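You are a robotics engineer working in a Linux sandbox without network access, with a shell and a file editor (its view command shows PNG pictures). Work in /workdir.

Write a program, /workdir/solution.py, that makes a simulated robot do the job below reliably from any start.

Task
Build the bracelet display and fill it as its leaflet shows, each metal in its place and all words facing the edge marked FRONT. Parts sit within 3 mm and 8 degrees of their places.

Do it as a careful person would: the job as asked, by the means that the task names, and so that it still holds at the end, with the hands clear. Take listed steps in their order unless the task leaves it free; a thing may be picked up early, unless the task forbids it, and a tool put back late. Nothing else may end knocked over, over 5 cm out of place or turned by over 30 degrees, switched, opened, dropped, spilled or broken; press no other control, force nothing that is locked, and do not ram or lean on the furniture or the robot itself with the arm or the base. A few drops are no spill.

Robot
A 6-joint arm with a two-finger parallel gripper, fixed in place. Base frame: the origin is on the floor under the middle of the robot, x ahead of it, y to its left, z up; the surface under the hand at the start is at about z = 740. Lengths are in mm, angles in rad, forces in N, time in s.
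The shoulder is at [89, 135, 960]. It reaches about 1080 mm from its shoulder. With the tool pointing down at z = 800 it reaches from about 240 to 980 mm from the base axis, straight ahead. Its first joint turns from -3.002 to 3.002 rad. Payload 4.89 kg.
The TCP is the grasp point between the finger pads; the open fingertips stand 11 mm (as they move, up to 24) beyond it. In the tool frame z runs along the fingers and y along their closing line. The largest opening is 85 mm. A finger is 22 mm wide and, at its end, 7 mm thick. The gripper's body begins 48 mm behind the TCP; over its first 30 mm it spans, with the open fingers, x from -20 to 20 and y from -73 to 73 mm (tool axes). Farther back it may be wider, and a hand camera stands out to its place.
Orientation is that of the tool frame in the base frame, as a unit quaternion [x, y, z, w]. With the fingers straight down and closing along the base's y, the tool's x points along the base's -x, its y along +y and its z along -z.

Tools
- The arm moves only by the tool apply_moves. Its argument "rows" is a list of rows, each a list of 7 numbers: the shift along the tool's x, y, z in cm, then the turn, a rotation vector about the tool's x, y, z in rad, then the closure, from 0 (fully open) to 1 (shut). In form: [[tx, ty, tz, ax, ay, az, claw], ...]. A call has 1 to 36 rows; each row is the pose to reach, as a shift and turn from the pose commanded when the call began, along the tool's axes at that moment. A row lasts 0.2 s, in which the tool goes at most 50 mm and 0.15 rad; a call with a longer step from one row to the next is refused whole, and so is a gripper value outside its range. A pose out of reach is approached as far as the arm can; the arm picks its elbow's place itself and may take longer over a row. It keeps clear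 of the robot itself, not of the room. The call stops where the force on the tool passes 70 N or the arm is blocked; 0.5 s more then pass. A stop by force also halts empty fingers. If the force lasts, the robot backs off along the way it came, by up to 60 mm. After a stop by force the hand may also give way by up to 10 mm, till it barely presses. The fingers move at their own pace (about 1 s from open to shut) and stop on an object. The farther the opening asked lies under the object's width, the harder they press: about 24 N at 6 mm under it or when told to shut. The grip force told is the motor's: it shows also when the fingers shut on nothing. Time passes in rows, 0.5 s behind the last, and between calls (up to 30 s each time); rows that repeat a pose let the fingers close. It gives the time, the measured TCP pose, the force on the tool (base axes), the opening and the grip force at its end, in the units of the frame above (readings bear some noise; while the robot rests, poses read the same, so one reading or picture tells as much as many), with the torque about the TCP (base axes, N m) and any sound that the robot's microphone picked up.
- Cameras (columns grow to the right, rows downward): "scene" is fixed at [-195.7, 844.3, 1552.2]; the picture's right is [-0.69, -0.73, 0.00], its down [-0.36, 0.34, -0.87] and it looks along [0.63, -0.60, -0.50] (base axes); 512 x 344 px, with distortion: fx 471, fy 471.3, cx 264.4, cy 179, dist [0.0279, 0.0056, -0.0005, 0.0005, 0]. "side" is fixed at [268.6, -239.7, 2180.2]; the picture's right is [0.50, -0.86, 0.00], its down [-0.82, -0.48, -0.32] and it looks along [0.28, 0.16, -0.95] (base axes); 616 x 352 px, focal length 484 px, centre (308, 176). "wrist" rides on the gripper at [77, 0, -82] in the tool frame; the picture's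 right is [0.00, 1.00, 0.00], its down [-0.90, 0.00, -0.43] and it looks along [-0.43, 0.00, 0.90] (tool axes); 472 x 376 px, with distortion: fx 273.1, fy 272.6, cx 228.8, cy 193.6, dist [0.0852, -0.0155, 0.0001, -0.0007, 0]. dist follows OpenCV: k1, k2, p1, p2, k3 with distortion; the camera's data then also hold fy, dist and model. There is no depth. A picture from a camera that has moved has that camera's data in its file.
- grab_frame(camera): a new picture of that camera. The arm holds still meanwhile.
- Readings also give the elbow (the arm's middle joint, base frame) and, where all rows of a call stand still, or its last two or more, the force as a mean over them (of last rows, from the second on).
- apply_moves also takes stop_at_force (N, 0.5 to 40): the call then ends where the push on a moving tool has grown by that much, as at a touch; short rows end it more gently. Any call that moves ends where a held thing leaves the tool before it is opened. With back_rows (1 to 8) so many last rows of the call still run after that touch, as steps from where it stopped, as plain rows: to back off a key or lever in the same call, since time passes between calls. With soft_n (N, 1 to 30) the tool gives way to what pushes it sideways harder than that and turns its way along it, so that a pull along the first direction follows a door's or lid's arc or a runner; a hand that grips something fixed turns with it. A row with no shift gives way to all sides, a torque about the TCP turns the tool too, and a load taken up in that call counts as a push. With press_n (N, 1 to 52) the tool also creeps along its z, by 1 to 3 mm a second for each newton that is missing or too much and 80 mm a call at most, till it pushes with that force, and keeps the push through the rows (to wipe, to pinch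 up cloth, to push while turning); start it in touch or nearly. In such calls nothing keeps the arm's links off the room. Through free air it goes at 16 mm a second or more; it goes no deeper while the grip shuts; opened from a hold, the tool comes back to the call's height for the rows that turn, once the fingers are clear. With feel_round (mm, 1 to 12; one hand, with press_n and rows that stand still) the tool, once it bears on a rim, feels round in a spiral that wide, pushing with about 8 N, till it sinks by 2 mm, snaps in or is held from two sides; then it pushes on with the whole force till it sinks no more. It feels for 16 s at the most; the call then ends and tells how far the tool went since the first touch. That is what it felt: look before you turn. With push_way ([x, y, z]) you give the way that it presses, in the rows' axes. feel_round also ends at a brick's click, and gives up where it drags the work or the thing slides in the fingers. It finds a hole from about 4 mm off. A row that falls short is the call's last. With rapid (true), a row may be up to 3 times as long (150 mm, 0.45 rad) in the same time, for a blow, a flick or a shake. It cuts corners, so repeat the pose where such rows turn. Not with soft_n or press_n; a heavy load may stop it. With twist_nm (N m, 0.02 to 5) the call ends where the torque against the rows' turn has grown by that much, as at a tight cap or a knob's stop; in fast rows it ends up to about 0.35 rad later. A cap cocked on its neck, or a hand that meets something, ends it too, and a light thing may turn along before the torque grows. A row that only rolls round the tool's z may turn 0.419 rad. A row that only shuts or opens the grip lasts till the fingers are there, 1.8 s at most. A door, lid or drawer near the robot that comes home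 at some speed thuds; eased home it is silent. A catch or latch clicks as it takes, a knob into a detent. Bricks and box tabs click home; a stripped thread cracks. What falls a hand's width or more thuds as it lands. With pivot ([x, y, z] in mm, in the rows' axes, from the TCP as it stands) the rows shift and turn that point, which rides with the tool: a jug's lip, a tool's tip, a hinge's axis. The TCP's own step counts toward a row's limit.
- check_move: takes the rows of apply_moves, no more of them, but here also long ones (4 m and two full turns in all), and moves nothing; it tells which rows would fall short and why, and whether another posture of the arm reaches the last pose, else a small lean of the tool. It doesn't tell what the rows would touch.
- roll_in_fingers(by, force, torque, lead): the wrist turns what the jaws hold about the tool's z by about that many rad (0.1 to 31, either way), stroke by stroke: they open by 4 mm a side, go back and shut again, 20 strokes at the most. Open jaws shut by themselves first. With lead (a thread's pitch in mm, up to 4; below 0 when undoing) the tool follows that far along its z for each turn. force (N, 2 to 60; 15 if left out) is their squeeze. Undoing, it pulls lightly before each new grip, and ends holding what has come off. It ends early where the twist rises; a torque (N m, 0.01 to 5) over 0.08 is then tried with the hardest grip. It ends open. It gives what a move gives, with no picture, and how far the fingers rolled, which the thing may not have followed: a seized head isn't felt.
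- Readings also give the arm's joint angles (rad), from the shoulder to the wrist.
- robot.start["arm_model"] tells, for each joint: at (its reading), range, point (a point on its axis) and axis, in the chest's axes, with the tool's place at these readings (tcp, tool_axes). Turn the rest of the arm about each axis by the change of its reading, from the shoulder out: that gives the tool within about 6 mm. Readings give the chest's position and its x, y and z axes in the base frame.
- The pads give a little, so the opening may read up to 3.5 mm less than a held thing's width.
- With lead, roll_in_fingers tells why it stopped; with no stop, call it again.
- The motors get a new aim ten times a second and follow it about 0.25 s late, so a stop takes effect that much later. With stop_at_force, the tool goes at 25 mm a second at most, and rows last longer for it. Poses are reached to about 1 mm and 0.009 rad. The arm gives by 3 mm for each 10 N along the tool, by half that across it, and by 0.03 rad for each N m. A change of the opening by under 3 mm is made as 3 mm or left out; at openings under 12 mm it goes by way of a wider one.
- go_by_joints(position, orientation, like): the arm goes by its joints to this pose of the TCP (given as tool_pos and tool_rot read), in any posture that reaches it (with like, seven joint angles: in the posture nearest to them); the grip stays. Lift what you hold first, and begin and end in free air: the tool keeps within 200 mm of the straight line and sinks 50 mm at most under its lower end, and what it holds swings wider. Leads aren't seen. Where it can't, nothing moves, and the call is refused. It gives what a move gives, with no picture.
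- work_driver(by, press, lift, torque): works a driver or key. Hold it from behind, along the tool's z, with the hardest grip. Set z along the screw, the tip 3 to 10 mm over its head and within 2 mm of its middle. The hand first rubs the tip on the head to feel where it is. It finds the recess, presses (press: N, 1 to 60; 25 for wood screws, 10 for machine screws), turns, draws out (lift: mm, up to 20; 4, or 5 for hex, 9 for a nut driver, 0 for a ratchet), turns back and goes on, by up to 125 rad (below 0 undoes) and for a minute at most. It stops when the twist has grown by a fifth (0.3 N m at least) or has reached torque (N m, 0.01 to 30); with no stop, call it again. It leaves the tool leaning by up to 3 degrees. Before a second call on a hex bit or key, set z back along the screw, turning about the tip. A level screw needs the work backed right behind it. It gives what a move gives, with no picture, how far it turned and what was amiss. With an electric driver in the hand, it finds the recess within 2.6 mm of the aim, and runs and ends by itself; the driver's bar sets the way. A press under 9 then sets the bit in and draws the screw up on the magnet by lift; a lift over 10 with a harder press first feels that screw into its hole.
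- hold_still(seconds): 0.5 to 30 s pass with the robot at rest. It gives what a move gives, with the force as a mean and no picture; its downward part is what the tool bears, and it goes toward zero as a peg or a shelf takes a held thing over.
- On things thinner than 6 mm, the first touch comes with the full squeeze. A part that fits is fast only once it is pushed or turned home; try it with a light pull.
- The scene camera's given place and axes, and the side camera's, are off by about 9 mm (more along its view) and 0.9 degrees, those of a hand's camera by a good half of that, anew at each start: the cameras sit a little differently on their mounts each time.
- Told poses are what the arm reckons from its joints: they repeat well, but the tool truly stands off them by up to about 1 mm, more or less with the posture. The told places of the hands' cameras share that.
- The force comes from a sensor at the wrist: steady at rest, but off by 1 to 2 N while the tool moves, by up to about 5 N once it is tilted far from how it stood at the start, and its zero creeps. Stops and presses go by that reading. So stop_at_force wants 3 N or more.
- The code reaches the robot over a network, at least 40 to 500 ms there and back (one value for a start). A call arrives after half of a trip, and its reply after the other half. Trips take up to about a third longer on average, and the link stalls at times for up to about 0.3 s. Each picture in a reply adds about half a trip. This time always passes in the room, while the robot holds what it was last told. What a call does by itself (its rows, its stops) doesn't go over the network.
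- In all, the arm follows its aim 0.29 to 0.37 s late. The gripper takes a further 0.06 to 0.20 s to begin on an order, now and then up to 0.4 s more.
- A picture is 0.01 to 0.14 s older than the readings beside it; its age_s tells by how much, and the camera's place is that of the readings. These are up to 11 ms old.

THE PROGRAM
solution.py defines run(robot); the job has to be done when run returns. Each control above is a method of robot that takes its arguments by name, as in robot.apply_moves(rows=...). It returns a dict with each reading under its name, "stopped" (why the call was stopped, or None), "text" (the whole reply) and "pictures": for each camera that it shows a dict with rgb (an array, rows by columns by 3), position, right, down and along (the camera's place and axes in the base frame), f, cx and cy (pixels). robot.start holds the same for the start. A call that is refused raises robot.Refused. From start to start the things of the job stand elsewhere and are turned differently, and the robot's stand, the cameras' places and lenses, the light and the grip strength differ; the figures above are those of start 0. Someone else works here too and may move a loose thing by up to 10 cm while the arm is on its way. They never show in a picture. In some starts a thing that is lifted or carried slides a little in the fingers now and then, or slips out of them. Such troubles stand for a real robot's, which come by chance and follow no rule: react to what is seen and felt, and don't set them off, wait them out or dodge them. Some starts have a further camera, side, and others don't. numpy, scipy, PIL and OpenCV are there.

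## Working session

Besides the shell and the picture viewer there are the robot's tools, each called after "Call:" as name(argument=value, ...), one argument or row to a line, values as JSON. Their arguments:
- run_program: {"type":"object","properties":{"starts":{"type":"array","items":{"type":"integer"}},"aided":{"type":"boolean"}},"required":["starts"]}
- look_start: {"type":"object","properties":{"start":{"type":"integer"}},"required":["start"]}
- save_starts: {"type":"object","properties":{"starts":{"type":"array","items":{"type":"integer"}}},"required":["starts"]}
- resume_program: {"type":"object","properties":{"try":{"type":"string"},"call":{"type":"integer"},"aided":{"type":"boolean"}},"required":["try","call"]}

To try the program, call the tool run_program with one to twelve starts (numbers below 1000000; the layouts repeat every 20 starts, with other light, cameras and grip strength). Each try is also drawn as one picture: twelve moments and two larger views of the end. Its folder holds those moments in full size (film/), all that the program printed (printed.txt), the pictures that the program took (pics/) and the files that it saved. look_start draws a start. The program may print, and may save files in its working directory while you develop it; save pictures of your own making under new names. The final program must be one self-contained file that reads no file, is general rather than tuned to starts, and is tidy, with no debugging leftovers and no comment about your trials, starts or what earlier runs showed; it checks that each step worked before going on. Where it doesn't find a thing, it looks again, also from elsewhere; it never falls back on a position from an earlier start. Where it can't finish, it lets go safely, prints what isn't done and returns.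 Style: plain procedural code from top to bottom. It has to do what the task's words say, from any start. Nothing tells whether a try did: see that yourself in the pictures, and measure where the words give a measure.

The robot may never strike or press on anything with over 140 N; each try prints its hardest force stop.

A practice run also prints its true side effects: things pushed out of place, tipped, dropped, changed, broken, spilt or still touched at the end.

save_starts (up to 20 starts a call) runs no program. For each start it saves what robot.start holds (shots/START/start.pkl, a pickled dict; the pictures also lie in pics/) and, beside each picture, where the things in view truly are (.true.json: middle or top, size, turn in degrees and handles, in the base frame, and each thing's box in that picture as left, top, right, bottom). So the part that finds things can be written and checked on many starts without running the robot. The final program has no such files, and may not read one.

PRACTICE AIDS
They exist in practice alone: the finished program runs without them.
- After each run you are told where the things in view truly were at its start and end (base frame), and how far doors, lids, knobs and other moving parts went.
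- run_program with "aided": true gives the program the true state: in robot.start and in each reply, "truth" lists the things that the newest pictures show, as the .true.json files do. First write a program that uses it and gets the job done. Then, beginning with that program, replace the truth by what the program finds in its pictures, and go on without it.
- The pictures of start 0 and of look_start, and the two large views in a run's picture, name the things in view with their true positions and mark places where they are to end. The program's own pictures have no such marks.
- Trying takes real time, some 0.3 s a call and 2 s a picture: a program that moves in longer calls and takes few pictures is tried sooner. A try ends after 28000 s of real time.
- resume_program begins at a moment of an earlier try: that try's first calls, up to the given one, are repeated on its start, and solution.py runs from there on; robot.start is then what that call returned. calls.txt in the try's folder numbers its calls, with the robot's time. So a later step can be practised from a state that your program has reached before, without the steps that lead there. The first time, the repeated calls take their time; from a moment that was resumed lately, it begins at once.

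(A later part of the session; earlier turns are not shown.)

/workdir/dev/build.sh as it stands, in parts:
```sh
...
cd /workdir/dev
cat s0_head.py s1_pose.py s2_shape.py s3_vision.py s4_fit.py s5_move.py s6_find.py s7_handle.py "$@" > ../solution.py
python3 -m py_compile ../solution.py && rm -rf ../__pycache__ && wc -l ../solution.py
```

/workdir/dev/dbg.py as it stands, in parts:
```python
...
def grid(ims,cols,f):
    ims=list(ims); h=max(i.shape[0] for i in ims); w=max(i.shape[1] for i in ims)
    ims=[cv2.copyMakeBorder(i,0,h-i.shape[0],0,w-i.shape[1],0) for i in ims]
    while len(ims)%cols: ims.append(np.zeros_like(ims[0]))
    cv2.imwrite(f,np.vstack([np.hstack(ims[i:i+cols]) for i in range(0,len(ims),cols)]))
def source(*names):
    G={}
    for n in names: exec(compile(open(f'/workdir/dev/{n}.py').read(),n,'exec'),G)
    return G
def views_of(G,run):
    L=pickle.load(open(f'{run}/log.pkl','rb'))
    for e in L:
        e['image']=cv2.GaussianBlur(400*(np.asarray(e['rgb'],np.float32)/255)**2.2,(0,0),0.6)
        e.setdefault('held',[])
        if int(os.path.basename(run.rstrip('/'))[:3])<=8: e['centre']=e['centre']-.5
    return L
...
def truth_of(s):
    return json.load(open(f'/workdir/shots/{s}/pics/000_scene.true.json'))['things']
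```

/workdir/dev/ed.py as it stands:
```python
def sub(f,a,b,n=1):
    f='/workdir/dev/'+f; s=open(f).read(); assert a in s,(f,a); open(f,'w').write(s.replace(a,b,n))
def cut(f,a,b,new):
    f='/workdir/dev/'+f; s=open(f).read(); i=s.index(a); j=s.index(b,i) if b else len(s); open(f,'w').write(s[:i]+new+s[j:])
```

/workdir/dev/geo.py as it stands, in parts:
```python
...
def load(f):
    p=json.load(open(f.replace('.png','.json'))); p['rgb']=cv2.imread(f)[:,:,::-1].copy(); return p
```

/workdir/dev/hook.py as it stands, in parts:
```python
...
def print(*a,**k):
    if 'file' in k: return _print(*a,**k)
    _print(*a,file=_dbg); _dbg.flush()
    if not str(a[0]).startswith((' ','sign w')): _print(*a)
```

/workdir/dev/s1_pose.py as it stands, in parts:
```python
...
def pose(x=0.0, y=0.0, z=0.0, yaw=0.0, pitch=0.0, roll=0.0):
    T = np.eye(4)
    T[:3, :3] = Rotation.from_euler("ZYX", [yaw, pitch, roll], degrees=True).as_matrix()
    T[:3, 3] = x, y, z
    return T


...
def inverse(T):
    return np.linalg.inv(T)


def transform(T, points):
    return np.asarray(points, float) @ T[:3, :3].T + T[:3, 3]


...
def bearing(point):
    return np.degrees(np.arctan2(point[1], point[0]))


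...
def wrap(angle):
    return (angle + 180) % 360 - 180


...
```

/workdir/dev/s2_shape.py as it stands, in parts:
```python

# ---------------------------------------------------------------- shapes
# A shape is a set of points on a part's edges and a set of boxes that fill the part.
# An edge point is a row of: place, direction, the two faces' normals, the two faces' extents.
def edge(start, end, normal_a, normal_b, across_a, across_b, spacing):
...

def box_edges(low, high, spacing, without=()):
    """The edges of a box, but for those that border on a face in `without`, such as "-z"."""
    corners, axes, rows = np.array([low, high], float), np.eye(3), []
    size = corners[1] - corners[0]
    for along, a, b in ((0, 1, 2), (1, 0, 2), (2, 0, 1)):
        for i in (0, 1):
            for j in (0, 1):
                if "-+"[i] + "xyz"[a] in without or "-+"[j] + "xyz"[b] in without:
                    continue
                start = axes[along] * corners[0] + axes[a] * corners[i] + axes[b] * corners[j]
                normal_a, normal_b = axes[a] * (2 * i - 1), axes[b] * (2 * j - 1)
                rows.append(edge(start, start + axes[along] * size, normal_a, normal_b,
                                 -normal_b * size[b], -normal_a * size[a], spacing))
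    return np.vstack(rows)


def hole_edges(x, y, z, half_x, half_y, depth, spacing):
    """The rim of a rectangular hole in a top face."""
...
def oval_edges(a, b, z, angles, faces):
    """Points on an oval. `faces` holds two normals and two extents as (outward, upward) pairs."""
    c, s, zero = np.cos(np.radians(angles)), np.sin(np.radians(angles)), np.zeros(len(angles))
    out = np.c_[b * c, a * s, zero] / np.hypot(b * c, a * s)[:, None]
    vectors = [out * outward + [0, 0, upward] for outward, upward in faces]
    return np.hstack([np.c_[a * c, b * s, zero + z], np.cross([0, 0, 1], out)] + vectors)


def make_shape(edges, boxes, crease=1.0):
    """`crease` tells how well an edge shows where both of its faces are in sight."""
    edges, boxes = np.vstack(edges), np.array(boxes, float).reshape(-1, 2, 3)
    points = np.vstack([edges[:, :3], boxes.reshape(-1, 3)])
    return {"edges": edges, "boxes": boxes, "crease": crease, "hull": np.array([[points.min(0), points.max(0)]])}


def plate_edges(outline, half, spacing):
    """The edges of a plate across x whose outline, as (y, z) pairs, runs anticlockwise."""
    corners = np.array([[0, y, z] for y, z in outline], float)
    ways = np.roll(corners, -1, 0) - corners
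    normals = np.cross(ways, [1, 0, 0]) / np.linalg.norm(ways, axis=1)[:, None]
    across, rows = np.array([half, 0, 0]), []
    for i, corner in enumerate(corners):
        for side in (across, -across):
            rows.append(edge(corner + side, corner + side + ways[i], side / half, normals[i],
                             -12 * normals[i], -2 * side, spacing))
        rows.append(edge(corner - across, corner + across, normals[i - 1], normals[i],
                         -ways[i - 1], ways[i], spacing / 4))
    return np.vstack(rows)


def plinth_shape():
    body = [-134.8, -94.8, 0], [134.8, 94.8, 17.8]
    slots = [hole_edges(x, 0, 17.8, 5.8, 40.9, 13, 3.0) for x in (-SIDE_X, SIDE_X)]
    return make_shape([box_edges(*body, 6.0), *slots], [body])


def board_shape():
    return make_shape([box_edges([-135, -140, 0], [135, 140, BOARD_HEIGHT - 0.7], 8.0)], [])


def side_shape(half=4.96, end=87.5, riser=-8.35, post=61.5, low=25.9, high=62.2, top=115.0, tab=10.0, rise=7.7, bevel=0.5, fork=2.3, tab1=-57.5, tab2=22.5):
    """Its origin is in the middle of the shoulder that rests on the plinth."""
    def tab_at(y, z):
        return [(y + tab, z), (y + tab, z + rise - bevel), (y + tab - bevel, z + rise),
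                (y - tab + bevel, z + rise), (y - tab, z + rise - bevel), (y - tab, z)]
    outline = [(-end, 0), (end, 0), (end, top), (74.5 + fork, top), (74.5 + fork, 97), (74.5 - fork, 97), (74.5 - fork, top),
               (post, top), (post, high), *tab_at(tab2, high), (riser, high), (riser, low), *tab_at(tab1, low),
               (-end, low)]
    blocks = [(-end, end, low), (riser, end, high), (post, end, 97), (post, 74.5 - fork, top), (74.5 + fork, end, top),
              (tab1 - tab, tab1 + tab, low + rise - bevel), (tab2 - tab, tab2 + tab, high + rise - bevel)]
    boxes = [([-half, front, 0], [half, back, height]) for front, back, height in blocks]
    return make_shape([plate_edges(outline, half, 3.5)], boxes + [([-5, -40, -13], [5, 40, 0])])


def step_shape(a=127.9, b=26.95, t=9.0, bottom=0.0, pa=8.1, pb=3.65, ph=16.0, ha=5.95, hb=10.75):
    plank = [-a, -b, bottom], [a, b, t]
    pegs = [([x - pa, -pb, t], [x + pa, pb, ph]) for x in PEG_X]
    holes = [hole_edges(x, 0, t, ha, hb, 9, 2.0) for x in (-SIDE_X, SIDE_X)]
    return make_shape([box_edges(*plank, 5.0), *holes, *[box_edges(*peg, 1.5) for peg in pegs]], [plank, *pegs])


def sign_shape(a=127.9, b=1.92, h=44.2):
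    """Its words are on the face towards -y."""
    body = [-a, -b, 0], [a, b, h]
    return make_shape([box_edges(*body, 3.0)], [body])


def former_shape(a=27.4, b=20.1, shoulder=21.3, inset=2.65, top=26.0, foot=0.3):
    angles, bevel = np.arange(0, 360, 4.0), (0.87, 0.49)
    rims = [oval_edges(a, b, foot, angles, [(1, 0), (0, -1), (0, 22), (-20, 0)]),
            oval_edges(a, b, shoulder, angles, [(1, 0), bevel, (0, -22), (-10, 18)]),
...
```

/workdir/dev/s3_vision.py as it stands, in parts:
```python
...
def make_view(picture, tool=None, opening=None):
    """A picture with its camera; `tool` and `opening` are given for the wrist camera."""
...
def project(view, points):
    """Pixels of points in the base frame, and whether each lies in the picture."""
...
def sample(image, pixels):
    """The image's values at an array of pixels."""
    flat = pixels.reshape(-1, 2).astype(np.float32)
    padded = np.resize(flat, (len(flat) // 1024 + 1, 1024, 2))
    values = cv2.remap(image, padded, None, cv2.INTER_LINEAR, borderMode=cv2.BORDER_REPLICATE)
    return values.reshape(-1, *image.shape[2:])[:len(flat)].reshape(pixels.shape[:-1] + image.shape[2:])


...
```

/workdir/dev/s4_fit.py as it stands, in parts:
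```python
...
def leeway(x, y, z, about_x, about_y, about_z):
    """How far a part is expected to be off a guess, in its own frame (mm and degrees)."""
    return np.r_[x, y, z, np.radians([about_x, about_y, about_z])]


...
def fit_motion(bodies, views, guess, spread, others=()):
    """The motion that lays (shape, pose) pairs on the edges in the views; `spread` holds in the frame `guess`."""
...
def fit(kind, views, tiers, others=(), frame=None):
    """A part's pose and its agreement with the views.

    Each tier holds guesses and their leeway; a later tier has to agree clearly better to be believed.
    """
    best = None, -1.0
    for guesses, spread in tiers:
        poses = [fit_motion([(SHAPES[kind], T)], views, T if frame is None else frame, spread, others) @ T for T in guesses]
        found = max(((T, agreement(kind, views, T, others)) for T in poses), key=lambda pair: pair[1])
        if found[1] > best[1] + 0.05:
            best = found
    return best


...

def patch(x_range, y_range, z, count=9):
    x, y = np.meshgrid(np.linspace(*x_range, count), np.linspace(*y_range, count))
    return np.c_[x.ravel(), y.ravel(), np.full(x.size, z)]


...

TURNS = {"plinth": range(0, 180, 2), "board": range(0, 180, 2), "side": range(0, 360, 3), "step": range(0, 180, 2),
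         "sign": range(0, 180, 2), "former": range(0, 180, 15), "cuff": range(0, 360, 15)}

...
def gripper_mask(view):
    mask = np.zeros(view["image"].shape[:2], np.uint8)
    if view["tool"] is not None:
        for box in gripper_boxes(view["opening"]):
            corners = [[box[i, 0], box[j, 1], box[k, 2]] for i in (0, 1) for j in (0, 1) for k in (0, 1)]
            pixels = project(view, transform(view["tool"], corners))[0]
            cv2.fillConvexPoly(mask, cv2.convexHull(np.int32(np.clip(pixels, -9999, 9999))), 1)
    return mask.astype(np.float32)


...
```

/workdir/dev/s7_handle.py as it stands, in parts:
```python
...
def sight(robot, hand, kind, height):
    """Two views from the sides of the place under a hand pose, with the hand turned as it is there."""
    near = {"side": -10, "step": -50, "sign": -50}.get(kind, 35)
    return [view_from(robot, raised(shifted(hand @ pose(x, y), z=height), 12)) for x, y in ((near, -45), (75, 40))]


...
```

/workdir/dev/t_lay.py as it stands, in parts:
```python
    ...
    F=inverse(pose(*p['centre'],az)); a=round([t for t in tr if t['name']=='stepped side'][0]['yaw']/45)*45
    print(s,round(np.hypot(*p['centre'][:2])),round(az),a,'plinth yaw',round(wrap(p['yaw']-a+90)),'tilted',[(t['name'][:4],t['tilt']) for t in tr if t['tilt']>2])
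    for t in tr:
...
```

```bash
cd /workdir/dev && cat base.py dbg.py ed.py ov.py zoom.py t_find.py t_stock.py t_wall.py; ls ../runs ../shots | head -80
```

```text
import numpy as np, cv2, pickle
from scipy.spatial.transform import Rotation as Rot
CAM=np.array([77.,0,-82])
DOWN=Rot.from_quat([0,1,0,0])
class S: pass
LOG=[]
def init(robot):
    S.r=robot; S.last=robot.start; S.claw=0.0
def pos(): return np.array(S.last['tool_pos'],float)
def rot(): return Rot.from_quat(S.last['tool_rot'])
def wrap(a): return (a+180)%360-180
def Rz(a): return Rot.from_euler('z',a,degrees=True)
def down(yaw,tilt=0.0):
    return Rz(yaw)*Rot.from_euler('y',-tilt,degrees=True)*DOWN
def heading(p):
    x,y=p[0]-60,p[1]; return np.degrees(np.arctan2(y,x)-np.arcsin(133/np.hypot(x,y)))
def split(R):
    q=(R*DOWN.inv()).as_quat(); yaw=np.degrees(2*np.arctan2(q[2],q[3]))
    return yaw,(Rz(-yaw)*R*DOWN.inv()).as_rotvec()
def send(rows,**kw):
    S.last=S.r.apply_moves(rows=[[float(x) for x in r] for r in rows],**kw); return S.last
def move(p=None,R=None,claw=None,step=40,astep=0.13,**kw):
    p=pos() if p is None else np.array(p,float); R=rot() if R is None else R
    if claw is not None: S.claw=claw
    while True:
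        p0,R0=pos(),rot(); y0,t0=split(R0); y1,t1=split(R)
        r0,r1=wrap(y0-heading(p0)),wrap(y1-heading(p))
        n=int(max(1,np.ceil(np.linalg.norm(p-p0)/step),np.ceil((np.radians(abs(r1-r0+heading(p)-heading(p0)))+np.linalg.norm(t1-t0))/astep*1.1)))
        m=min(n,36); rows=[]
        for k in range(1,m+1):
            s=k/n; q=p0+(p-p0)*s; Q=Rz(heading(q)+r0+(r1-r0)*s)*Rot.from_rotvec(t0+(t1-t0)*s)*DOWN
            rows.append([*(R0.inv().apply(q-p0)/10),*(R0.inv()*Q).as_rotvec(),S.claw])
        o=send(rows,**kw)
        if o['stopped']: print('stopped',o['stopped']); return o
        if m==n: return o
def snap(tag='',cam='wrist'):
    g=S.r.grab_frame(camera=cam)['pictures'][cam]
    LOG.append(dict(tag=tag,pic=g,p=pos(),q=np.array(S.last['tool_rot']),w=S.last['grip_width'],j=S.last['joint angles']))
    return g
def lookat(t,yaw,tilt,d,up=12,tag='',safe=960):
    R=down(yaw,tilt)
    a=R.apply([-np.sin(np.radians(25.5+up)),0,np.cos(np.radians(25.5+up))]) if False else R.apply([-np.sin(np.radians(25.5-up)),0,np.cos(np.radians(25.5-up))])
    p=np.array(t)-a*d-R.apply(CAM)
    if safe:
        move([*pos()[:2],max(pos()[2],safe)]); move([p[0],p[1],max(p[2],safe)],R)
    r=move(p,R)
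    print(tag,np.round(pos()-p,1),np.round((rot()*R.inv()).as_rotvec(),4))
    return snap(tag)
def dump(): pickle.dump(LOG,open('log.pkl','wb'))
import pickle,sys,json,glob,os
import numpy as np,cv2
np.set_printoptions(precision=2,suppress=True,linewidth=170)
def overlay(G,view,items,sc=2,grip=False,miss=False,rot=True):
    im=cv2.resize(view['rgb'][:,:,::-1].copy(),None,fx=sc,fy=sc,interpolation=cv2.INTER_CUBIC)
    for i,(sh,T) in enumerate(items):
        rows,px,n,w=G['visible_edges'](view,sh,T,[x for j,x in enumerate(items) if j!=i])
        for p,ww in zip(px,w): cv2.circle(im,tuple(int(v) for v in np.round(((p+.5)*sc-.5)*8)),6,(0,255,0) if ww>.5 else (255,255,0),-1,cv2.LINE_AA,3)
    if grip:
        for b in G['gripper_boxes'](view['opening']):
            c=np.array([[b[i,0],b[j,1],b[k,2]] for i in (0,1) for j in (0,1) for k in (0,1)])
            p=G['project'](view,G['transform'](view['tool'],c))[0]
            cv2.polylines(im,[cv2.convexHull(np.int32((p+.5)*sc))],True,(0,0,255),1)
    return im[::-1,::-1].copy() if rot else im
def grid(ims,cols,f):
    ims=list(ims); h=max(i.shape[0] for i in ims); w=max(i.shape[1] for i in ims)
    ims=[cv2.copyMakeBorder(i,0,h-i.shape[0],0,w-i.shape[1],0) for i in ims]
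    while len(ims)%cols: ims.append(np.zeros_like(ims[0]))
    cv2.imwrite(f,np.vstack([np.hstack(ims[i:i+cols]) for i in range(0,len(ims),cols)]))
def source(*names):
    G={}
    for n in names: exec(compile(open(f'/workdir/dev/{n}.py').read(),n,'exec'),G)
    return G
def views_of(G,run):
    L=pickle.load(open(f'{run}/log.pkl','rb'))
    for e in L:
        e['image']=cv2.GaussianBlur(400*(np.asarray(e['rgb'],np.float32)/255)**2.2,(0,0),0.6)
        e.setdefault('held',[])
        if int(os.path.basename(run.rstrip('/'))[:3])<=8: e['centre']=e['centre']-.5
    return L
def survey_run(s): return sorted(glob.glob(f'/workdir/runs/00[678]_start{s}'))[0]
def truth_of(s):
    return json.load(open(f'/workdir/shots/{s}/pics/000_scene.true.json'))['things']
def sub(f,a,b,n=1):
    f='/workdir/dev/'+f; s=open(f).read(); assert a in s,(f,a); open(f,'w').write(s.replace(a,b,n))
def cut(f,a,b,new):
    f='/workdir/dev/'+f; s=open(f).read(); i=s.index(a); j=s.index(b,i) if b else len(s); open(f,'w').write(s[:i]+new+s[j:])
# usage: ov.py run idx,idx,.. [scale] [cols] [n=no overlay]   (state taken from the NEXT look unless index ends with '!')
from dbg import *
G=source('s0_head','s1_pose','s2_shape','s3_vision','s4_fit'); globals().update({k:v for k,v in G.items() if not k.startswith('__')})
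run=glob.glob('/workdir/runs/'+sys.argv[1]+'*')[0]; L=views_of(G,run)
if len(sys.argv)<3:
    print(' | '.join(f"{e['i']} n{e['n']} {e['by']}" for e in L)); sys.exit()
sc=float(sys.argv[3]) if len(sys.argv)>3 else 1.5; cols=int(sys.argv[4]) if len(sys.argv)>4 else 2; ims=[]
for a in sys.argv[2].split(','):
    i=int(a.split(':')[0]); j=int(a.split(':')[1]) if ':' in a else i
    v=L[i]; st=L[j]['state']; state['mount']=st['mount']; items=[]
    for p in st['parts']:
        if p['kind'] not in SHAPES: continue
        items.append((SHAPES[p['kind']], v['tool']@np.diag([-1.,1,-1,1])@st['in_hand'] if p is st['held'] else p['pose']))
    v['held']=[]
    if len(sys.argv)>5: items=[]
    v['rgb']=np.uint8(255*(v['rgb']/255.)**0.75)
    im=overlay(G,v,items,sc); cv2.putText(im,f"{i} {v['by']}",(5,im.shape[0]-8),0,.5,(0,255,255)); ims.append(im)
grid(ims,cols,'../pics/a.png')
# zoom.py scale cols run:idx:x0:y0:x1:y1 ...  (coordinates in the 180-rotated picture)
from dbg import *
sc=float(sys.argv[1]); ims=[]
for a in sys.argv[3:]:
    run,i,x0,y0,x1,y1=a.split(':'); L=pickle.load(open(glob.glob('/workdir/runs/'+run+'*')[0]+'/log.pkl','rb'))
    im=L[int(i)]['rgb'][::-1,::-1,::-1][int(y0):int(y1),int(x0):int(x1)]
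    ims.append(cv2.resize(np.uint8(255*(im/255.)**.85),None,fx=sc,fy=sc,interpolation=cv2.INTER_CUBIC))
grid(ims,int(sys.argv[2]),'../pics/a.png')
# t_find.py kinds starts : search+fit on the survey logs; prints agreement of true (T) and false finds with colour features
from dbg import *
import time
G=source('s0_head','s1_pose','s2_shape','s3_vision','s4_fit','s5_move','s6_find'); globals().update({k:v for k,v in G.items() if not k.startswith('__')})
H={'side':51.5,'step':8.5,'sign':22,'former':13,'cuff':7.5,'board':4}
for run in sum((sorted(glob.glob('/workdir/runs/'+r)) for r in sys.argv[2:]),[]):
    L=views_of(G,run); s=int(run.split('start')[1])%20; state.update(L[7]['state']); P=state['parts'][0]['pose']
    ref=np.median(np.log(colours_at(L[:7],P,patch((-90,90),(-70,70),18))),0)
    for kind in sys.argv[1].split(','):
        V=L[10:16] if kind in('former','cuff') else L[7:10]; t0=time.time(); found=[]
        tr=[t for t in truth_of(s) if {'side':'stepped side','step':'display step','former':'former','cuff':'wide cuff'}.get(kind,'zz') in t['name']]
        for v in V:
            for sc,T in search(v,kind,1.1*(camera_of(v)[2,3]-740),[pose(z=REST_HEIGHT[kind])],8):
                if any(apart(T,f[2])[0]<8 and f[0]>CONFIRMED[kind]+.1 for f in found): continue
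                T,a=fit_at_rest(kind,V,T,hiding()); found.append((a,sc,T))
        found.sort(key=lambda f:-f[0]); keep=[]
        for f in found:
            if all(apart(f[2],k[2])[0]>25 for k in keep): keep.append(f)
        o=[]
        for a,sc,T in keep[:COUNT[kind]+2]:
            c=transform(T,[0,0,H[kind]]); d=[np.linalg.norm(c-t['centre']) for t in tr]; x=''
            if kind=='sign':
                x=' w%.2f'%max(sign_words(V,T),sign_words(V,T@pose(yaw=180)))
                x+=str(np.median(np.log(colours_at(V,T@pose(roll=90),patch((-100,100),(6,38),0))+1),0)-ref)
            o.append(f"{a:.2f}/{sc:.2f}"+(f"[{min(d):.0f}]" if d and min(d)<30 else '')+x)
        print(s,kind,' '.join(o),round(time.time()-t0,1))
# replays the survey of runs: t_stock.py runs...
from dbg import *
G=source('s0_head','s1_pose','s2_shape','s3_vision','s4_fit','s5_move','s6_find','s7_handle'); globals().update({k:v for k,v in G.items() if not k.startswith('__')})
out=[]
G['show']=lambda n,T,r=None: out.append((n,T))
for run in sum((sorted(glob.glob('/workdir/runs/'+r)) for r in sys.argv[1:]),[]):
    L=views_of(G,run); s=int(run.split('start')[1])%20; st=L[7]['state']; state.update(st); out.clear()
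    take_stock(L[10:16],('former','cuff')); tr=truth_of(s); o=[]
    for (n,T),p in zip([x for x in out if x[0].startswith('found')],state['parts'][1:]):
        c=transform(T,[0,0,13] if p['kind']=='former' else [0,-2,7.5]); t=min(tr,key=lambda t:np.linalg.norm(c-t['centre'])); d=c-t['centre']
        if p['kind']=='cuff': o.append(f"{p['metal'][:2]}/{t['name'][:2]} {n[-4:]} {d.round(1) if np.linalg.norm(d)<20 else ''} y{wrap(yaw_of(T)-t['yaw']):.0f} t{tilt_of(T):.0f}/{t['tilt']} {np.median(p['tints'],0)} {len(p['tints'])}")
    print(run[-12:],len(parts_of('former'))); print('   '+'\n   '.join(o))
from dbg import *
G=source('s0_head','s1_pose','s2_shape','s3_vision','s4_fit','s5_move'); globals().update({k:v for k,v in G.items() if not k.startswith('__')})
def arm(hand):
    w=transform(hand,[0,0,242]); a=np.radians(heading(hand)); ax=np.array([-np.sin(a),np.cos(a),0]); n=np.cross(ax,hand[:3,2]); n/=np.linalg.norm(n)
    return w, w-100*n, w-100*n-127*ax
ims=[]
for s,idx in ((4,95),(7,81),(8,97),(2,15)):
    run=glob.glob(f'/workdir/runs/012_start{s}')[0]; L=views_of(G,run); state['mount']=L[20]['state']['mount']
    t=np.arange(-300,1500,4.); x,y=np.meshgrid(t,-t+600); P=np.stack([x,y,x*0+740],-1)
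    S=pickle.load(open(f'../shots/{s}/start.pkl','rb')); out=[]
    for cam in ('scene',):
        v=make_view(S['pictures'][cam]); px,ins=project(v,P); out.append(sample(S['pictures'][cam]['rgb'],px)[...,::-1]*ins[...,None])
    m=np.zeros_like(out[0])
    for v in L[:16]:
        px,ins=project(v,P); ins&=sample(gripper_mask(v),px)<.5; m[ins]=sample(v['rgb'],px)[...,::-1][ins]
    out.append(m)
    for im in out:
        for p in arm(L[idx]['tool']@UPRIGHT): cv2.circle(im,(int((p[0]+300)/4),int((900-p[1])/4)),14,(0,0,255),1)
    print(s,arm(L[idx]['tool']@UPRIGHT))
    ims.append(np.vstack(out))
grid(ims,4,'../pics/a.png')
../runs:
002_start1
003_start0
004_start0
005_start0
006_start1
007_start0
007_start10
007_start2
007_start3
007_start4
007_start5
007_start6
007_start7
007_start8
007_start9
008_start11
008_start12
008_start13
008_start14
008_start15
008_start16
008_start17
008_start18
008_start19
009_start3
010_start0
010_start3
011_start0
011_start1
011_start2
011_start3
012_start1
012_start2
012_start3
012_start4
012_start5
012_start6
012_start7
012_start8
012_start9

../shots:
0
1
10
11
12
13
14
15
16
17
18
19
2
3
4
5
6
7
8
9
```

View /workdir/start0/pics/000_scene.png

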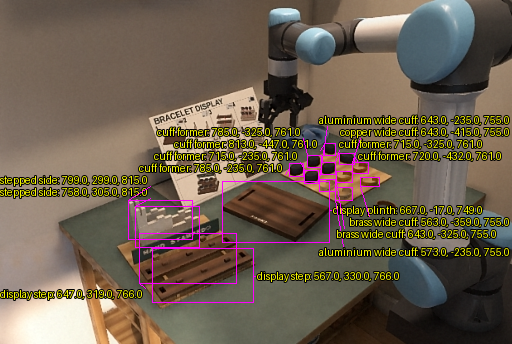

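```bash
cd /workdir/dev && cat > t_mos.py <<'EOF'
from dbg import *
G=source('s0_head','s1_pose','s2_shape','s3_vision','s4_fit','s5_move'); globals().update({k:v for k,v in G.items() if not k.startswith('__')})
ims=[]
for s in range(20):
    S=pickle.load(open(f'../shots/{s}/start.pkl','rb'))
    tr=truth_of(s); pl=[t for t in tr if 'plinth' in t['name']][0]
    c=np.array(pl['centre']); F=pose(c[0],c[1],740,bearing(c))
    a=np.arange(500,-400,-5.); b=np.arange(650,-900,-5.); Y,X=np.meshgrid(b,a); P=transform(F,np.stack([X,Y,0*X],-1))
    v=make_view(S['pictures']['scene']); px,ins=project(v,P)
    im=np.uint8(255*(sample(S['pictures']['scene']['rgb'],px)[...,::-1]/255.)**.7*ins[...,None]).copy()
    cv2.putText(im,str(s),(5,15),0,.5,(0,255,255)); ims.append(im)
    sm=[transform(inverse(F),t['centre']) for t in tr if 'cuff' in t['name']]
    print(s,np.round(c[:2]),round(bearing(c)),'plinth yaw',round(wrap(pl['yaw']-bearing(c))),'small x',np.round([min(p[0] for p in sm),max(p[0] for p in sm)]),'y',np.round([min(p[1] for p in sm),max(p[1] for p in sm)]),'cam',np.round(v['told'][:3,3]), list(S['pictures']))
grid(ims,4,'../pics/a.png')
EOF
python3 t_mos.py
```

```text
0 [667. -17.] -1 plinth yaw -168 small x [-95. 157.] y [-426. -215.] cam [-196.  844. 1552.] ['scene', 'wrist', 'side']
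1 [478. 462.] 44 plinth yaw -85 small x [-209.  179.] y [-442. -135.] cam [-178.  670. 1642.] ['scene', 'wrist', 'side']
2 [ 680. -121.] -10 plinth yaw 92 small x [-172.  191.] y [-406. -191.] cam [ 366.  697. 1370.] ['scene', 'wrist', 'side']
3 [538. 424.] 38 plinth yaw -17 small x [-151.  194.] y [-384. -190.] cam [ 241.  926. 1653.] ['scene', 'wrist', 'side']
4 [422. 489.] 49 plinth yaw -92 small x [-186.  133.] y [-475. -161.] cam [-414.  479. 1396.] ['scene', 'wrist', 'side']
5 [481. 475.] 45 plinth yaw -88 small x [-104.  179.] y [-424. -202.] cam [-164.  669. 1548.] ['scene', 'wrist', 'side']
6 [ 664. -102.] -9 plinth yaw 17 small x [-179.  182.] y [-434. -218.] cam [ 180.  480. 1504.] ['scene', 'wrist', 'side']
7 [441. 469.] 47 plinth yaw -91 small x [-197.  174.] y [-444. -109.] cam [-214.  471. 1632.] ['scene', 'wrist', 'side']
8 [488. 460.] 43 plinth yaw -88 small x [-211.  143.] y [-451. -187.] cam [-243.  762. 1447.] ['scene', 'wrist', 'side']
9 [522. 498.] 44 plinth yaw -96 small x [-200.  171.] y [-430. -216.] cam [ -93.  422. 1707.] ['scene', 'wrist', 'side']
10 [470. 433.] 43 plinth yaw -85 small x [-171.  197.] y [-429. -206.] cam [   4. 1145. 1894.] ['scene', 'wrist', 'side']
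11 [575. 361.] 32 plinth yaw 11 small x [-121.  224.] y [-394. -130.] cam [-285.  561. 1892.] ['scene', 'wrist', 'side']
12 [522. 420.] 39 plinth yaw -74 small x [-169.  203.] y [-458. -159.] cam [-452.  812. 1721.] ['scene', 'wrist', 'side']
13 [556. 460.] 40 plinth yaw -79 small x [-205.  160.] y [-441. -187.] cam [-505.  742. 1639.] ['scene', 'wrist', 'side']
14 [488. 460.] 43 plinth yaw -88 small x [-217.  155.] y [-396. -175.] cam [-110.  638. 1638.] ['scene', 'wrist', 'side']
15 [661. -20.] -2 plinth yaw -92 small x [-189.  155.] y [-413. -174.] cam [  30.  504. 1422.] ['scene', 'wrist', 'side']
16 [520. 416.] 39 plinth yaw -169 small x [-124.  198.] y [-396. -168.] cam [ -40.  712. 1604.] ['scene', 'wrist', 'side']
17 [537. 334.] 32 plinth yaw -170 small x [-120.  264.] y [-396. -123.] cam [-154.  555. 1518.] ['scene', 'wrist', 'side']
18 [ 512. -488.] -44 plinth yaw 166 small x [-194.  140.] y [-399. -191.] cam [ 724.  605. 1605.] ['scene', 'wrist', 'side']
19 [392. 523.] 53 plinth yaw -92 small x [-248.  138.] y [-460. -132.] cam [-299.  464. 1588.] ['scene', 'wrist', 'side']
```

View /workdir/pics/a.png

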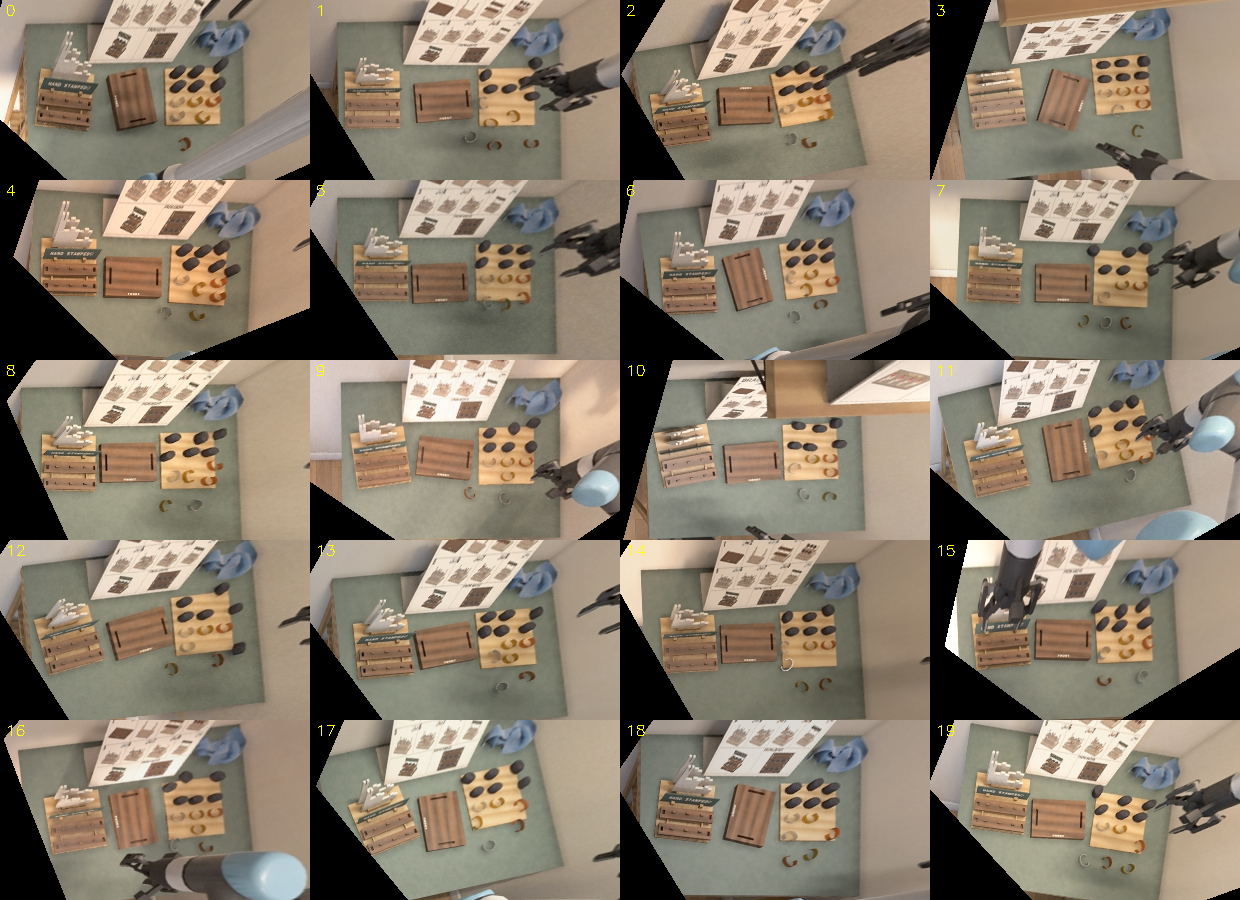

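```bash
cd /workdir/dev && cat > t_sh.py <<'EOF'
from dbg import *
ims=[]
for s,c in ((3,'scene'),(10,'scene'),(18,'scene'),(10,'side')):
    S=pickle.load(open(f'../shots/{s}/start.pkl','rb')); ims.append(np.uint8(255*(S['pictures'][c]['rgb'][...,::-1]/255.)**.75))
grid(ims,2,'../pics/a.png')
EOF
python3 t_sh.py
```

```text
(no output)
```

View /workdir/pics/a.png

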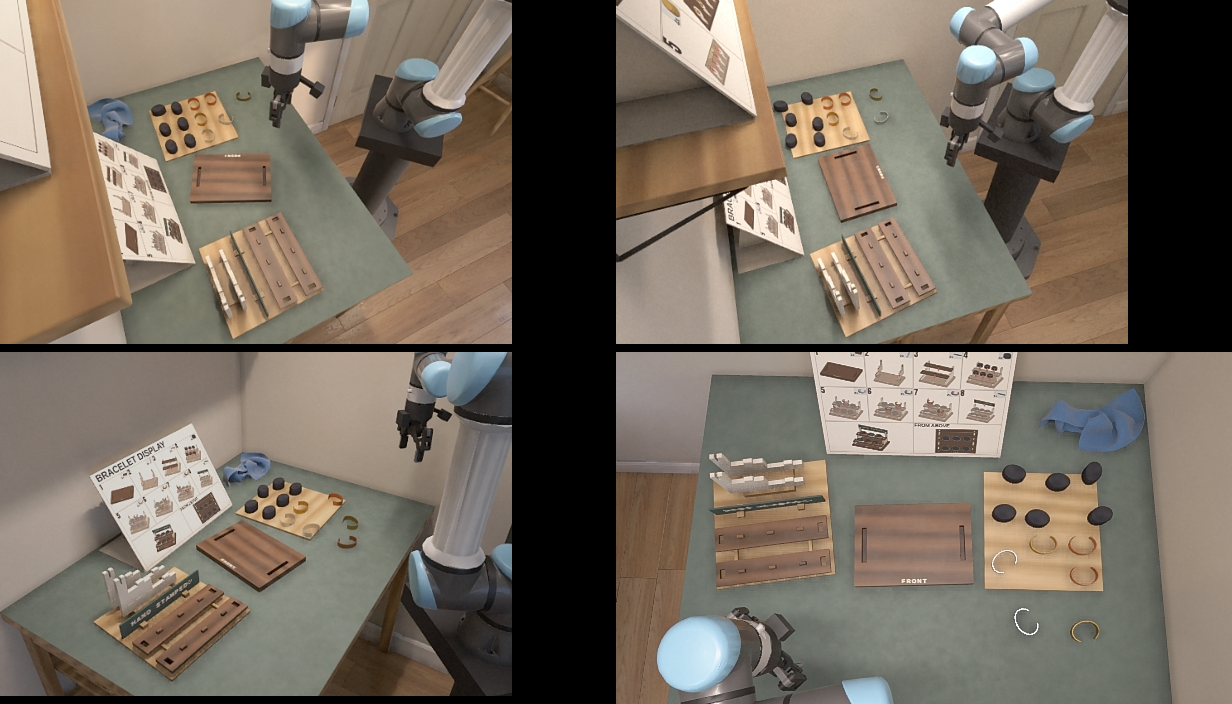

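```bash
cd /workdir/dev && cat > t_sh.py <<'EOF'
from dbg import *
G=source('s0_head','s1_pose','s2_shape','s3_vision'); globals().update({k:v for k,v in G.items() if not k.startswith('__')})
rays=[]
for s,fr,fl,sh in ((3,(259,58),(411,273),(129,303)),(10,(288,60),(415,293),(169,172))):
    S=pickle.load(open(f'../shots/{s}/start.pkl','rb')); v=make_view(S['pictures']['scene']); C=v['told']
    def ray(p): return C[:3,:3]@np.r_[(np.array(p)-v['centre'])/v['focal'],1]
    def on(p): r=ray(p); return C[:3,3]+r*(740-C[2,3])/r[2]
    a,b=on(fr),on(fl); F=pose(*a,bearing(b-a)-90); B=inverse(F)
    pl=[t for t in truth_of(s) if 'plinth' in t['name']][0]
    print(s,'width',np.linalg.norm(a-b),'plinth',transform(B,pl['centre']),'robot',transform(B,[0,0,740]))
    rays.append((transform(B,C[:3,3]),B[:3,:3]@ray(sh)))
(o1,d1),(o2,d2)=rays; t=np.linalg.lstsq(np.c_[d1,-d2],o2-o1,rcond=None)[0]; print(o1+t[0]*d1,o2+t[1]*d2,o1,o2)
EOF
python3 t_sh.py
```

```text
3 width 1082.9381842984403 plinth [355.69 567.39   9.  ] robot [-325.22  642.04    0.  ]
10 width 1073.4337998050569 plinth [373.39 554.16   9.  ] robot [-265.3  575.9    0. ]
[ 539.53 1082.31  762.41] [ 555.3  1073.78  769.97] [ 495.21 1133.39  912.6 ] [ 541.5  1387.96 1153.6 ]
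```

```bash
cd /workdir/dev && cat > s0_head.py <<'EOF'
"""Builds the bracelet display and fills it as its leaflet shows.

The parts are found by fitting their known shapes to the edges in the wrist camera's pictures.
Lengths are in mm and angles in degrees unless a name says otherwise; poses are 4 x 4 matrices.
The display's frame is the plinth's: x to the right as seen from FRONT, y to the back, z up.
"""
import cv2
import numpy as np
from scipy.optimize import linear_sum_assignment
from scipy.spatial.transform import Rotation

TABLE = 740.0
BOARD_HEIGHT = 8.0
PLINTH_HEIGHT = 18.0
STEP_THICKNESS = 9.0
SIDE_X = 113.0
PEG_X = (-68.0, 0.0, 68.0)

# What is known of the robot and of the things on the table.
state = {"mount": np.eye(4), "wall": None, "parts": [], "held": None, "claw": 0.0}

EOF
python3 - <<'EOF'
from ed import *
cut('s2_shape.py','def make_shape','def plate_edges','''def patch(x_range, y_range, z, spacing):
    """A level grid of points."""
    x, y = np.meshgrid(*(np.linspace(low, high, int((high - low) / spacing) + 2) for low, high in (x_range, y_range)))
    return np.c_[x.ravel(), y.ravel(), np.full(x.size, z)]


def corners_of(boxes):
    return np.vstack([boxes[:, [i, j, k], [0, 1, 2]] for i in (0, 1) for j in (0, 1) for k in (0, 1)])


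def make_shape(edges, boxes, tops=(), crease=1.0):
    """`tops` are points on wide faces; `crease` tells how well an edge shows where both its faces are in sight."""
    edges, boxes = np.vstack(edges), np.array(boxes, float).reshape(-1, 2, 3)
    points = np.vstack([edges[::2, :3], corners_of(boxes), *tops])
    return {"edges": edges, "boxes": boxes, "points": points, "crease": crease}


''')
cut('s2_shape.py','def plinth_shape',None,'''def plinth_shape():
    body = [-134.8, -94.8, 0], [134.8, 94.8, 17.8]
    slots = [hole_edges(x, 0, 17.8, 5.8, 40.9, 13, 3.0) for x in (-SIDE_X, SIDE_X)]
    return make_shape([box_edges(*body, 6.0), *slots], [body], [patch((-135, 135), (-95, 95), PLINTH_HEIGHT, 8)])


def board_shape():
    return make_shape([box_edges([-135, -140, 0], [135, 140, 7.3], 8.0)], [],
                      [patch((-135, 135), (-140, 140), BOARD_HEIGHT, 8)])


def leaflet_shape():
    """The card leans back towards +y from its lower edge."""
    half, up, face = np.array([205.0, 0, 0]), np.array([0, 0.515, 0.857]), np.array([0, -0.857, 0.515])
    rims = [edge(-half, half, face, face, 20 * up, 20 * up, 6.0)]
    rims += [edge(side, side + 200 * up, face, face, -side / 10, -side / 10, 8.0) for side in (half, -half)]
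    return make_shape(rims, [], [transform(pose(roll=59), patch((-205, 205), (0, 330), 0, 12))])


def side_shape():
    """Its origin is in the middle of the shoulder that rests on the plinth; its forked post is towards +y."""
    def tab(y, z):
        return [(y + 10, z), (y + 10, z + 7.2), (y + 9.5, z + 7.7), (y - 9.5, z + 7.7), (y - 10, z + 7.2), (y - 10, z)]
    outline = [(-87.5, 0), (87.5, 0), (87.5, 115), (76.8, 115), (76.8, 97), (72.2, 97), (72.2, 115), (61.5, 115),
               (61.5, 62.2), *tab(22.5, 62.2), (-8.35, 62.2), (-8.35, 25.9), *tab(-57.5, 25.9), (-87.5, 25.9)]
    blocks = [(-87.5, 87.5, 25.9), (-8.35, 87.5, 62.2), (61.5, 87.5, 97), (61.5, 72.2, 115), (76.8, 87.5, 115),
              (-67.5, -47.5, 33.1), (12.5, 32.5, 69.4)]
    boxes = [([-4.96, front, 0], [4.96, back, height]) for front, back, height in blocks]
    return make_shape([plate_edges(outline, 4.96, 3.5)], [*boxes, ([-5, -40, -13], [5, 40, 0])])


def step_shape():
    plank = [-127.9, -26.95, 0], [127.9, 26.95, STEP_THICKNESS]
    pegs = [([x - 8.1, -3.65, STEP_THICKNESS], [x + 8.1, 3.65, 16]) for x in PEG_X]
    holes = [hole_edges(x, 0, STEP_THICKNESS, 5.95, 10.75, 9, 2.0) for x in (-SIDE_X, SIDE_X)]
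    return make_shape([box_edges(*plank, 5.0), *holes, *[box_edges(*peg, 1.5) for peg in pegs]], [plank, *pegs],
                      [patch((-120, 120), (-19, 19), STEP_THICKNESS, 8)])


def sign_shape():
    """Its words are on the face towards -y."""
    body = [-127.9, -1.92, 0], [127.9, 1.92, 44.2]
    return make_shape([box_edges(*body, 3.0)], [body])


def former_shape():
    angles, bevel = np.arange(0, 360, 4.0), (0.87, 0.49)
    rims = [oval_edges(27.4, 20.1, 0.3, angles, [(1, 0), (0, -1), (0, 22), (-20, 0)]),
            oval_edges(27.4, 20.1, 21.3, angles, [(1, 0), bevel, (0, -22), (-10, 18)]),
            oval_edges(24.75, 17.45, 26, angles, [(0, 1), bevel, (-20, 0), (10, -18)])]
    for place, along, out in oval_edges(27.4, 20.1, 0, angles[::3], [(1, 0)]).reshape(-1, 3, 3):
        rims.append(edge(place, place + [0, 0, 21.3], out + 0.12 * along, out - 0.12 * along, -20 * out, -20 * out, 4.0))
    boxes = [([-x, -y, 0], [x, y, 24]) for x, y in ((25.5, 6), (19, 14), (9, 18.5))]
    return make_shape(rims, boxes, [patch((-16, 16), (-9, 9), 26, 10)], crease=0.08)


def cuff_shape():
    """Its gap is towards +y, its words are towards -y."""
    angles, rims = np.linspace(125, 415, 60), []
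    for a, b, outward in ((30.7, 23.2, 1), (28.83, 21.33, -1)):
        rims.append(oval_edges(a, b, 15, angles, [(0, 1), (outward, 0), (-20 * outward, 0), (0, -15)]))
        rims.append(oval_edges(a, b, 0, angles[::2], [(0, -1), (outward, 0), (-20 * outward, 0), (0, 15)]))
    for angle, way in ((123, 1), (57, -1)):
        place, along, out = oval_edges(29.77, 22.27, 15, np.array([angle]), [(1, 0)]).reshape(3, 3)
        along = way * along
        rims.append(edge(place - out, place + out, [0, 0, 1], -along, 20 * along, [0, 0, -15], 0.7))
        for side in (out, -out):
            rims.append(edge(place + side, place + side - [0, 0, 15], side, -along, 20 * along, -2 * side, 2.5))
    return make_shape(rims, [])


SHAPES = {"plinth": plinth_shape(), "board": board_shape(), "leaflet": leaflet_shape(), "side": side_shape(),
          "step": step_shape(), "sign": sign_shape(), "former": former_shape(), "cuff": cuff_shape()}

''')
sub('s2_shape.py','''def box_edges(low, high, spacing, without=()):
    """The edges of a box, but for those that border on a face in `without`, such as "-z"."""
''','''def box_edges(low, high, spacing):
''')
sub('s2_shape.py','''                if "-+"[i] + "xyz"[a] in without or "-+"[j] + "xyz"[b] in without:
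                    continue
''','')
sub('s2_shape.py','''# A shape is a set of points on a part's edges and a set of boxes that fill the part.''','''# A shape holds points on a part's edges, boxes that fill the part, and points to keep clear of.''')
cut('s4_fit.py','def patch(','# ------','')
sub('s4_fit.py','''        poses = [fit_motion([(SHAPES[kind], T)], views, T if frame is None else frame, spread, others) @ T for T in guesses]''','''        poses = [fit_motion([(SHAPES[kind], T)], views, pose(*T[:3, 3]) if frame is None else frame, spread, others) @ T
                 for T in guesses]''')
sub('s4_fit.py','''is expected to be off a guess, in its own frame (mm and degrees)''','''is expected to be off a guess, along and about the axes''')
sub('s4_fit.py','''            corners = [[box[i, 0], box[j, 1], box[k, 2]] for i in (0, 1) for j in (0, 1) for k in (0, 1)]
            pixels = project(view, transform(view["tool"], corners))[0]''','''            pixels = project(view, transform(view["tool"], corners_of(box[None])))[0]''')
sub('s4_fit.py','''TURNS = {"plinth": range(0, 180, 2), "board": range(0, 180, 2), "side": range(0, 360, 3), "step": range(0, 180, 2),
         "sign": range(0, 180, 2), "former": range(0, 180, 15), "cuff": range(0, 360, 15)}''','''TURNS = {"plinth": range(0, 180, 2), "board": range(0, 180, 2), "leaflet": range(0, 360, 2), "side": range(0, 360, 3),
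         "step": range(0, 180, 2), "sign": range(0, 180, 2), "former": range(0, 180, 15), "cuff": range(0, 360, 15)}''')
EOF
cat > t_leaf2.py <<'EOF'
from dbg import *
G=source('s0_head','s1_pose','s2_shape','s3_vision','s4_fit'); globals().update({k:v for k,v in G.items() if not k.startswith('__')})
ims=[]
for s in (7,17,0):
    run=sorted(glob.glob(f'/workdir/runs/*_start{s}'))[-1]; L=views_of(G,run)
    print(run,len(L))
    for i in (0,1,10):
        ims.append(np.uint8(255*(L[i]['rgb'][::-1,::-1,::-1]/255.)**.8)[::1,::1])
grid([cv2.resize(i,None,fx=.8,fy=.8,interpolation=cv2.INTER_AREA) for i in ims],3,'../pics/a.png')
EOF
python3 t_leaf2.py
```

```text
/workdir/runs/012_start7 116
/workdir/runs/008_start17 10Traceback (most recent call last):
  File "/workdir/dev/t_leaf2.py", line 8, in <module>
    ims.append(np.uint8(255*(L[i]['rgb'][::-1,::-1,::-1]/255.)**.8)[::1,::1])
                             ~^^^
IndexError: list index out of range
```

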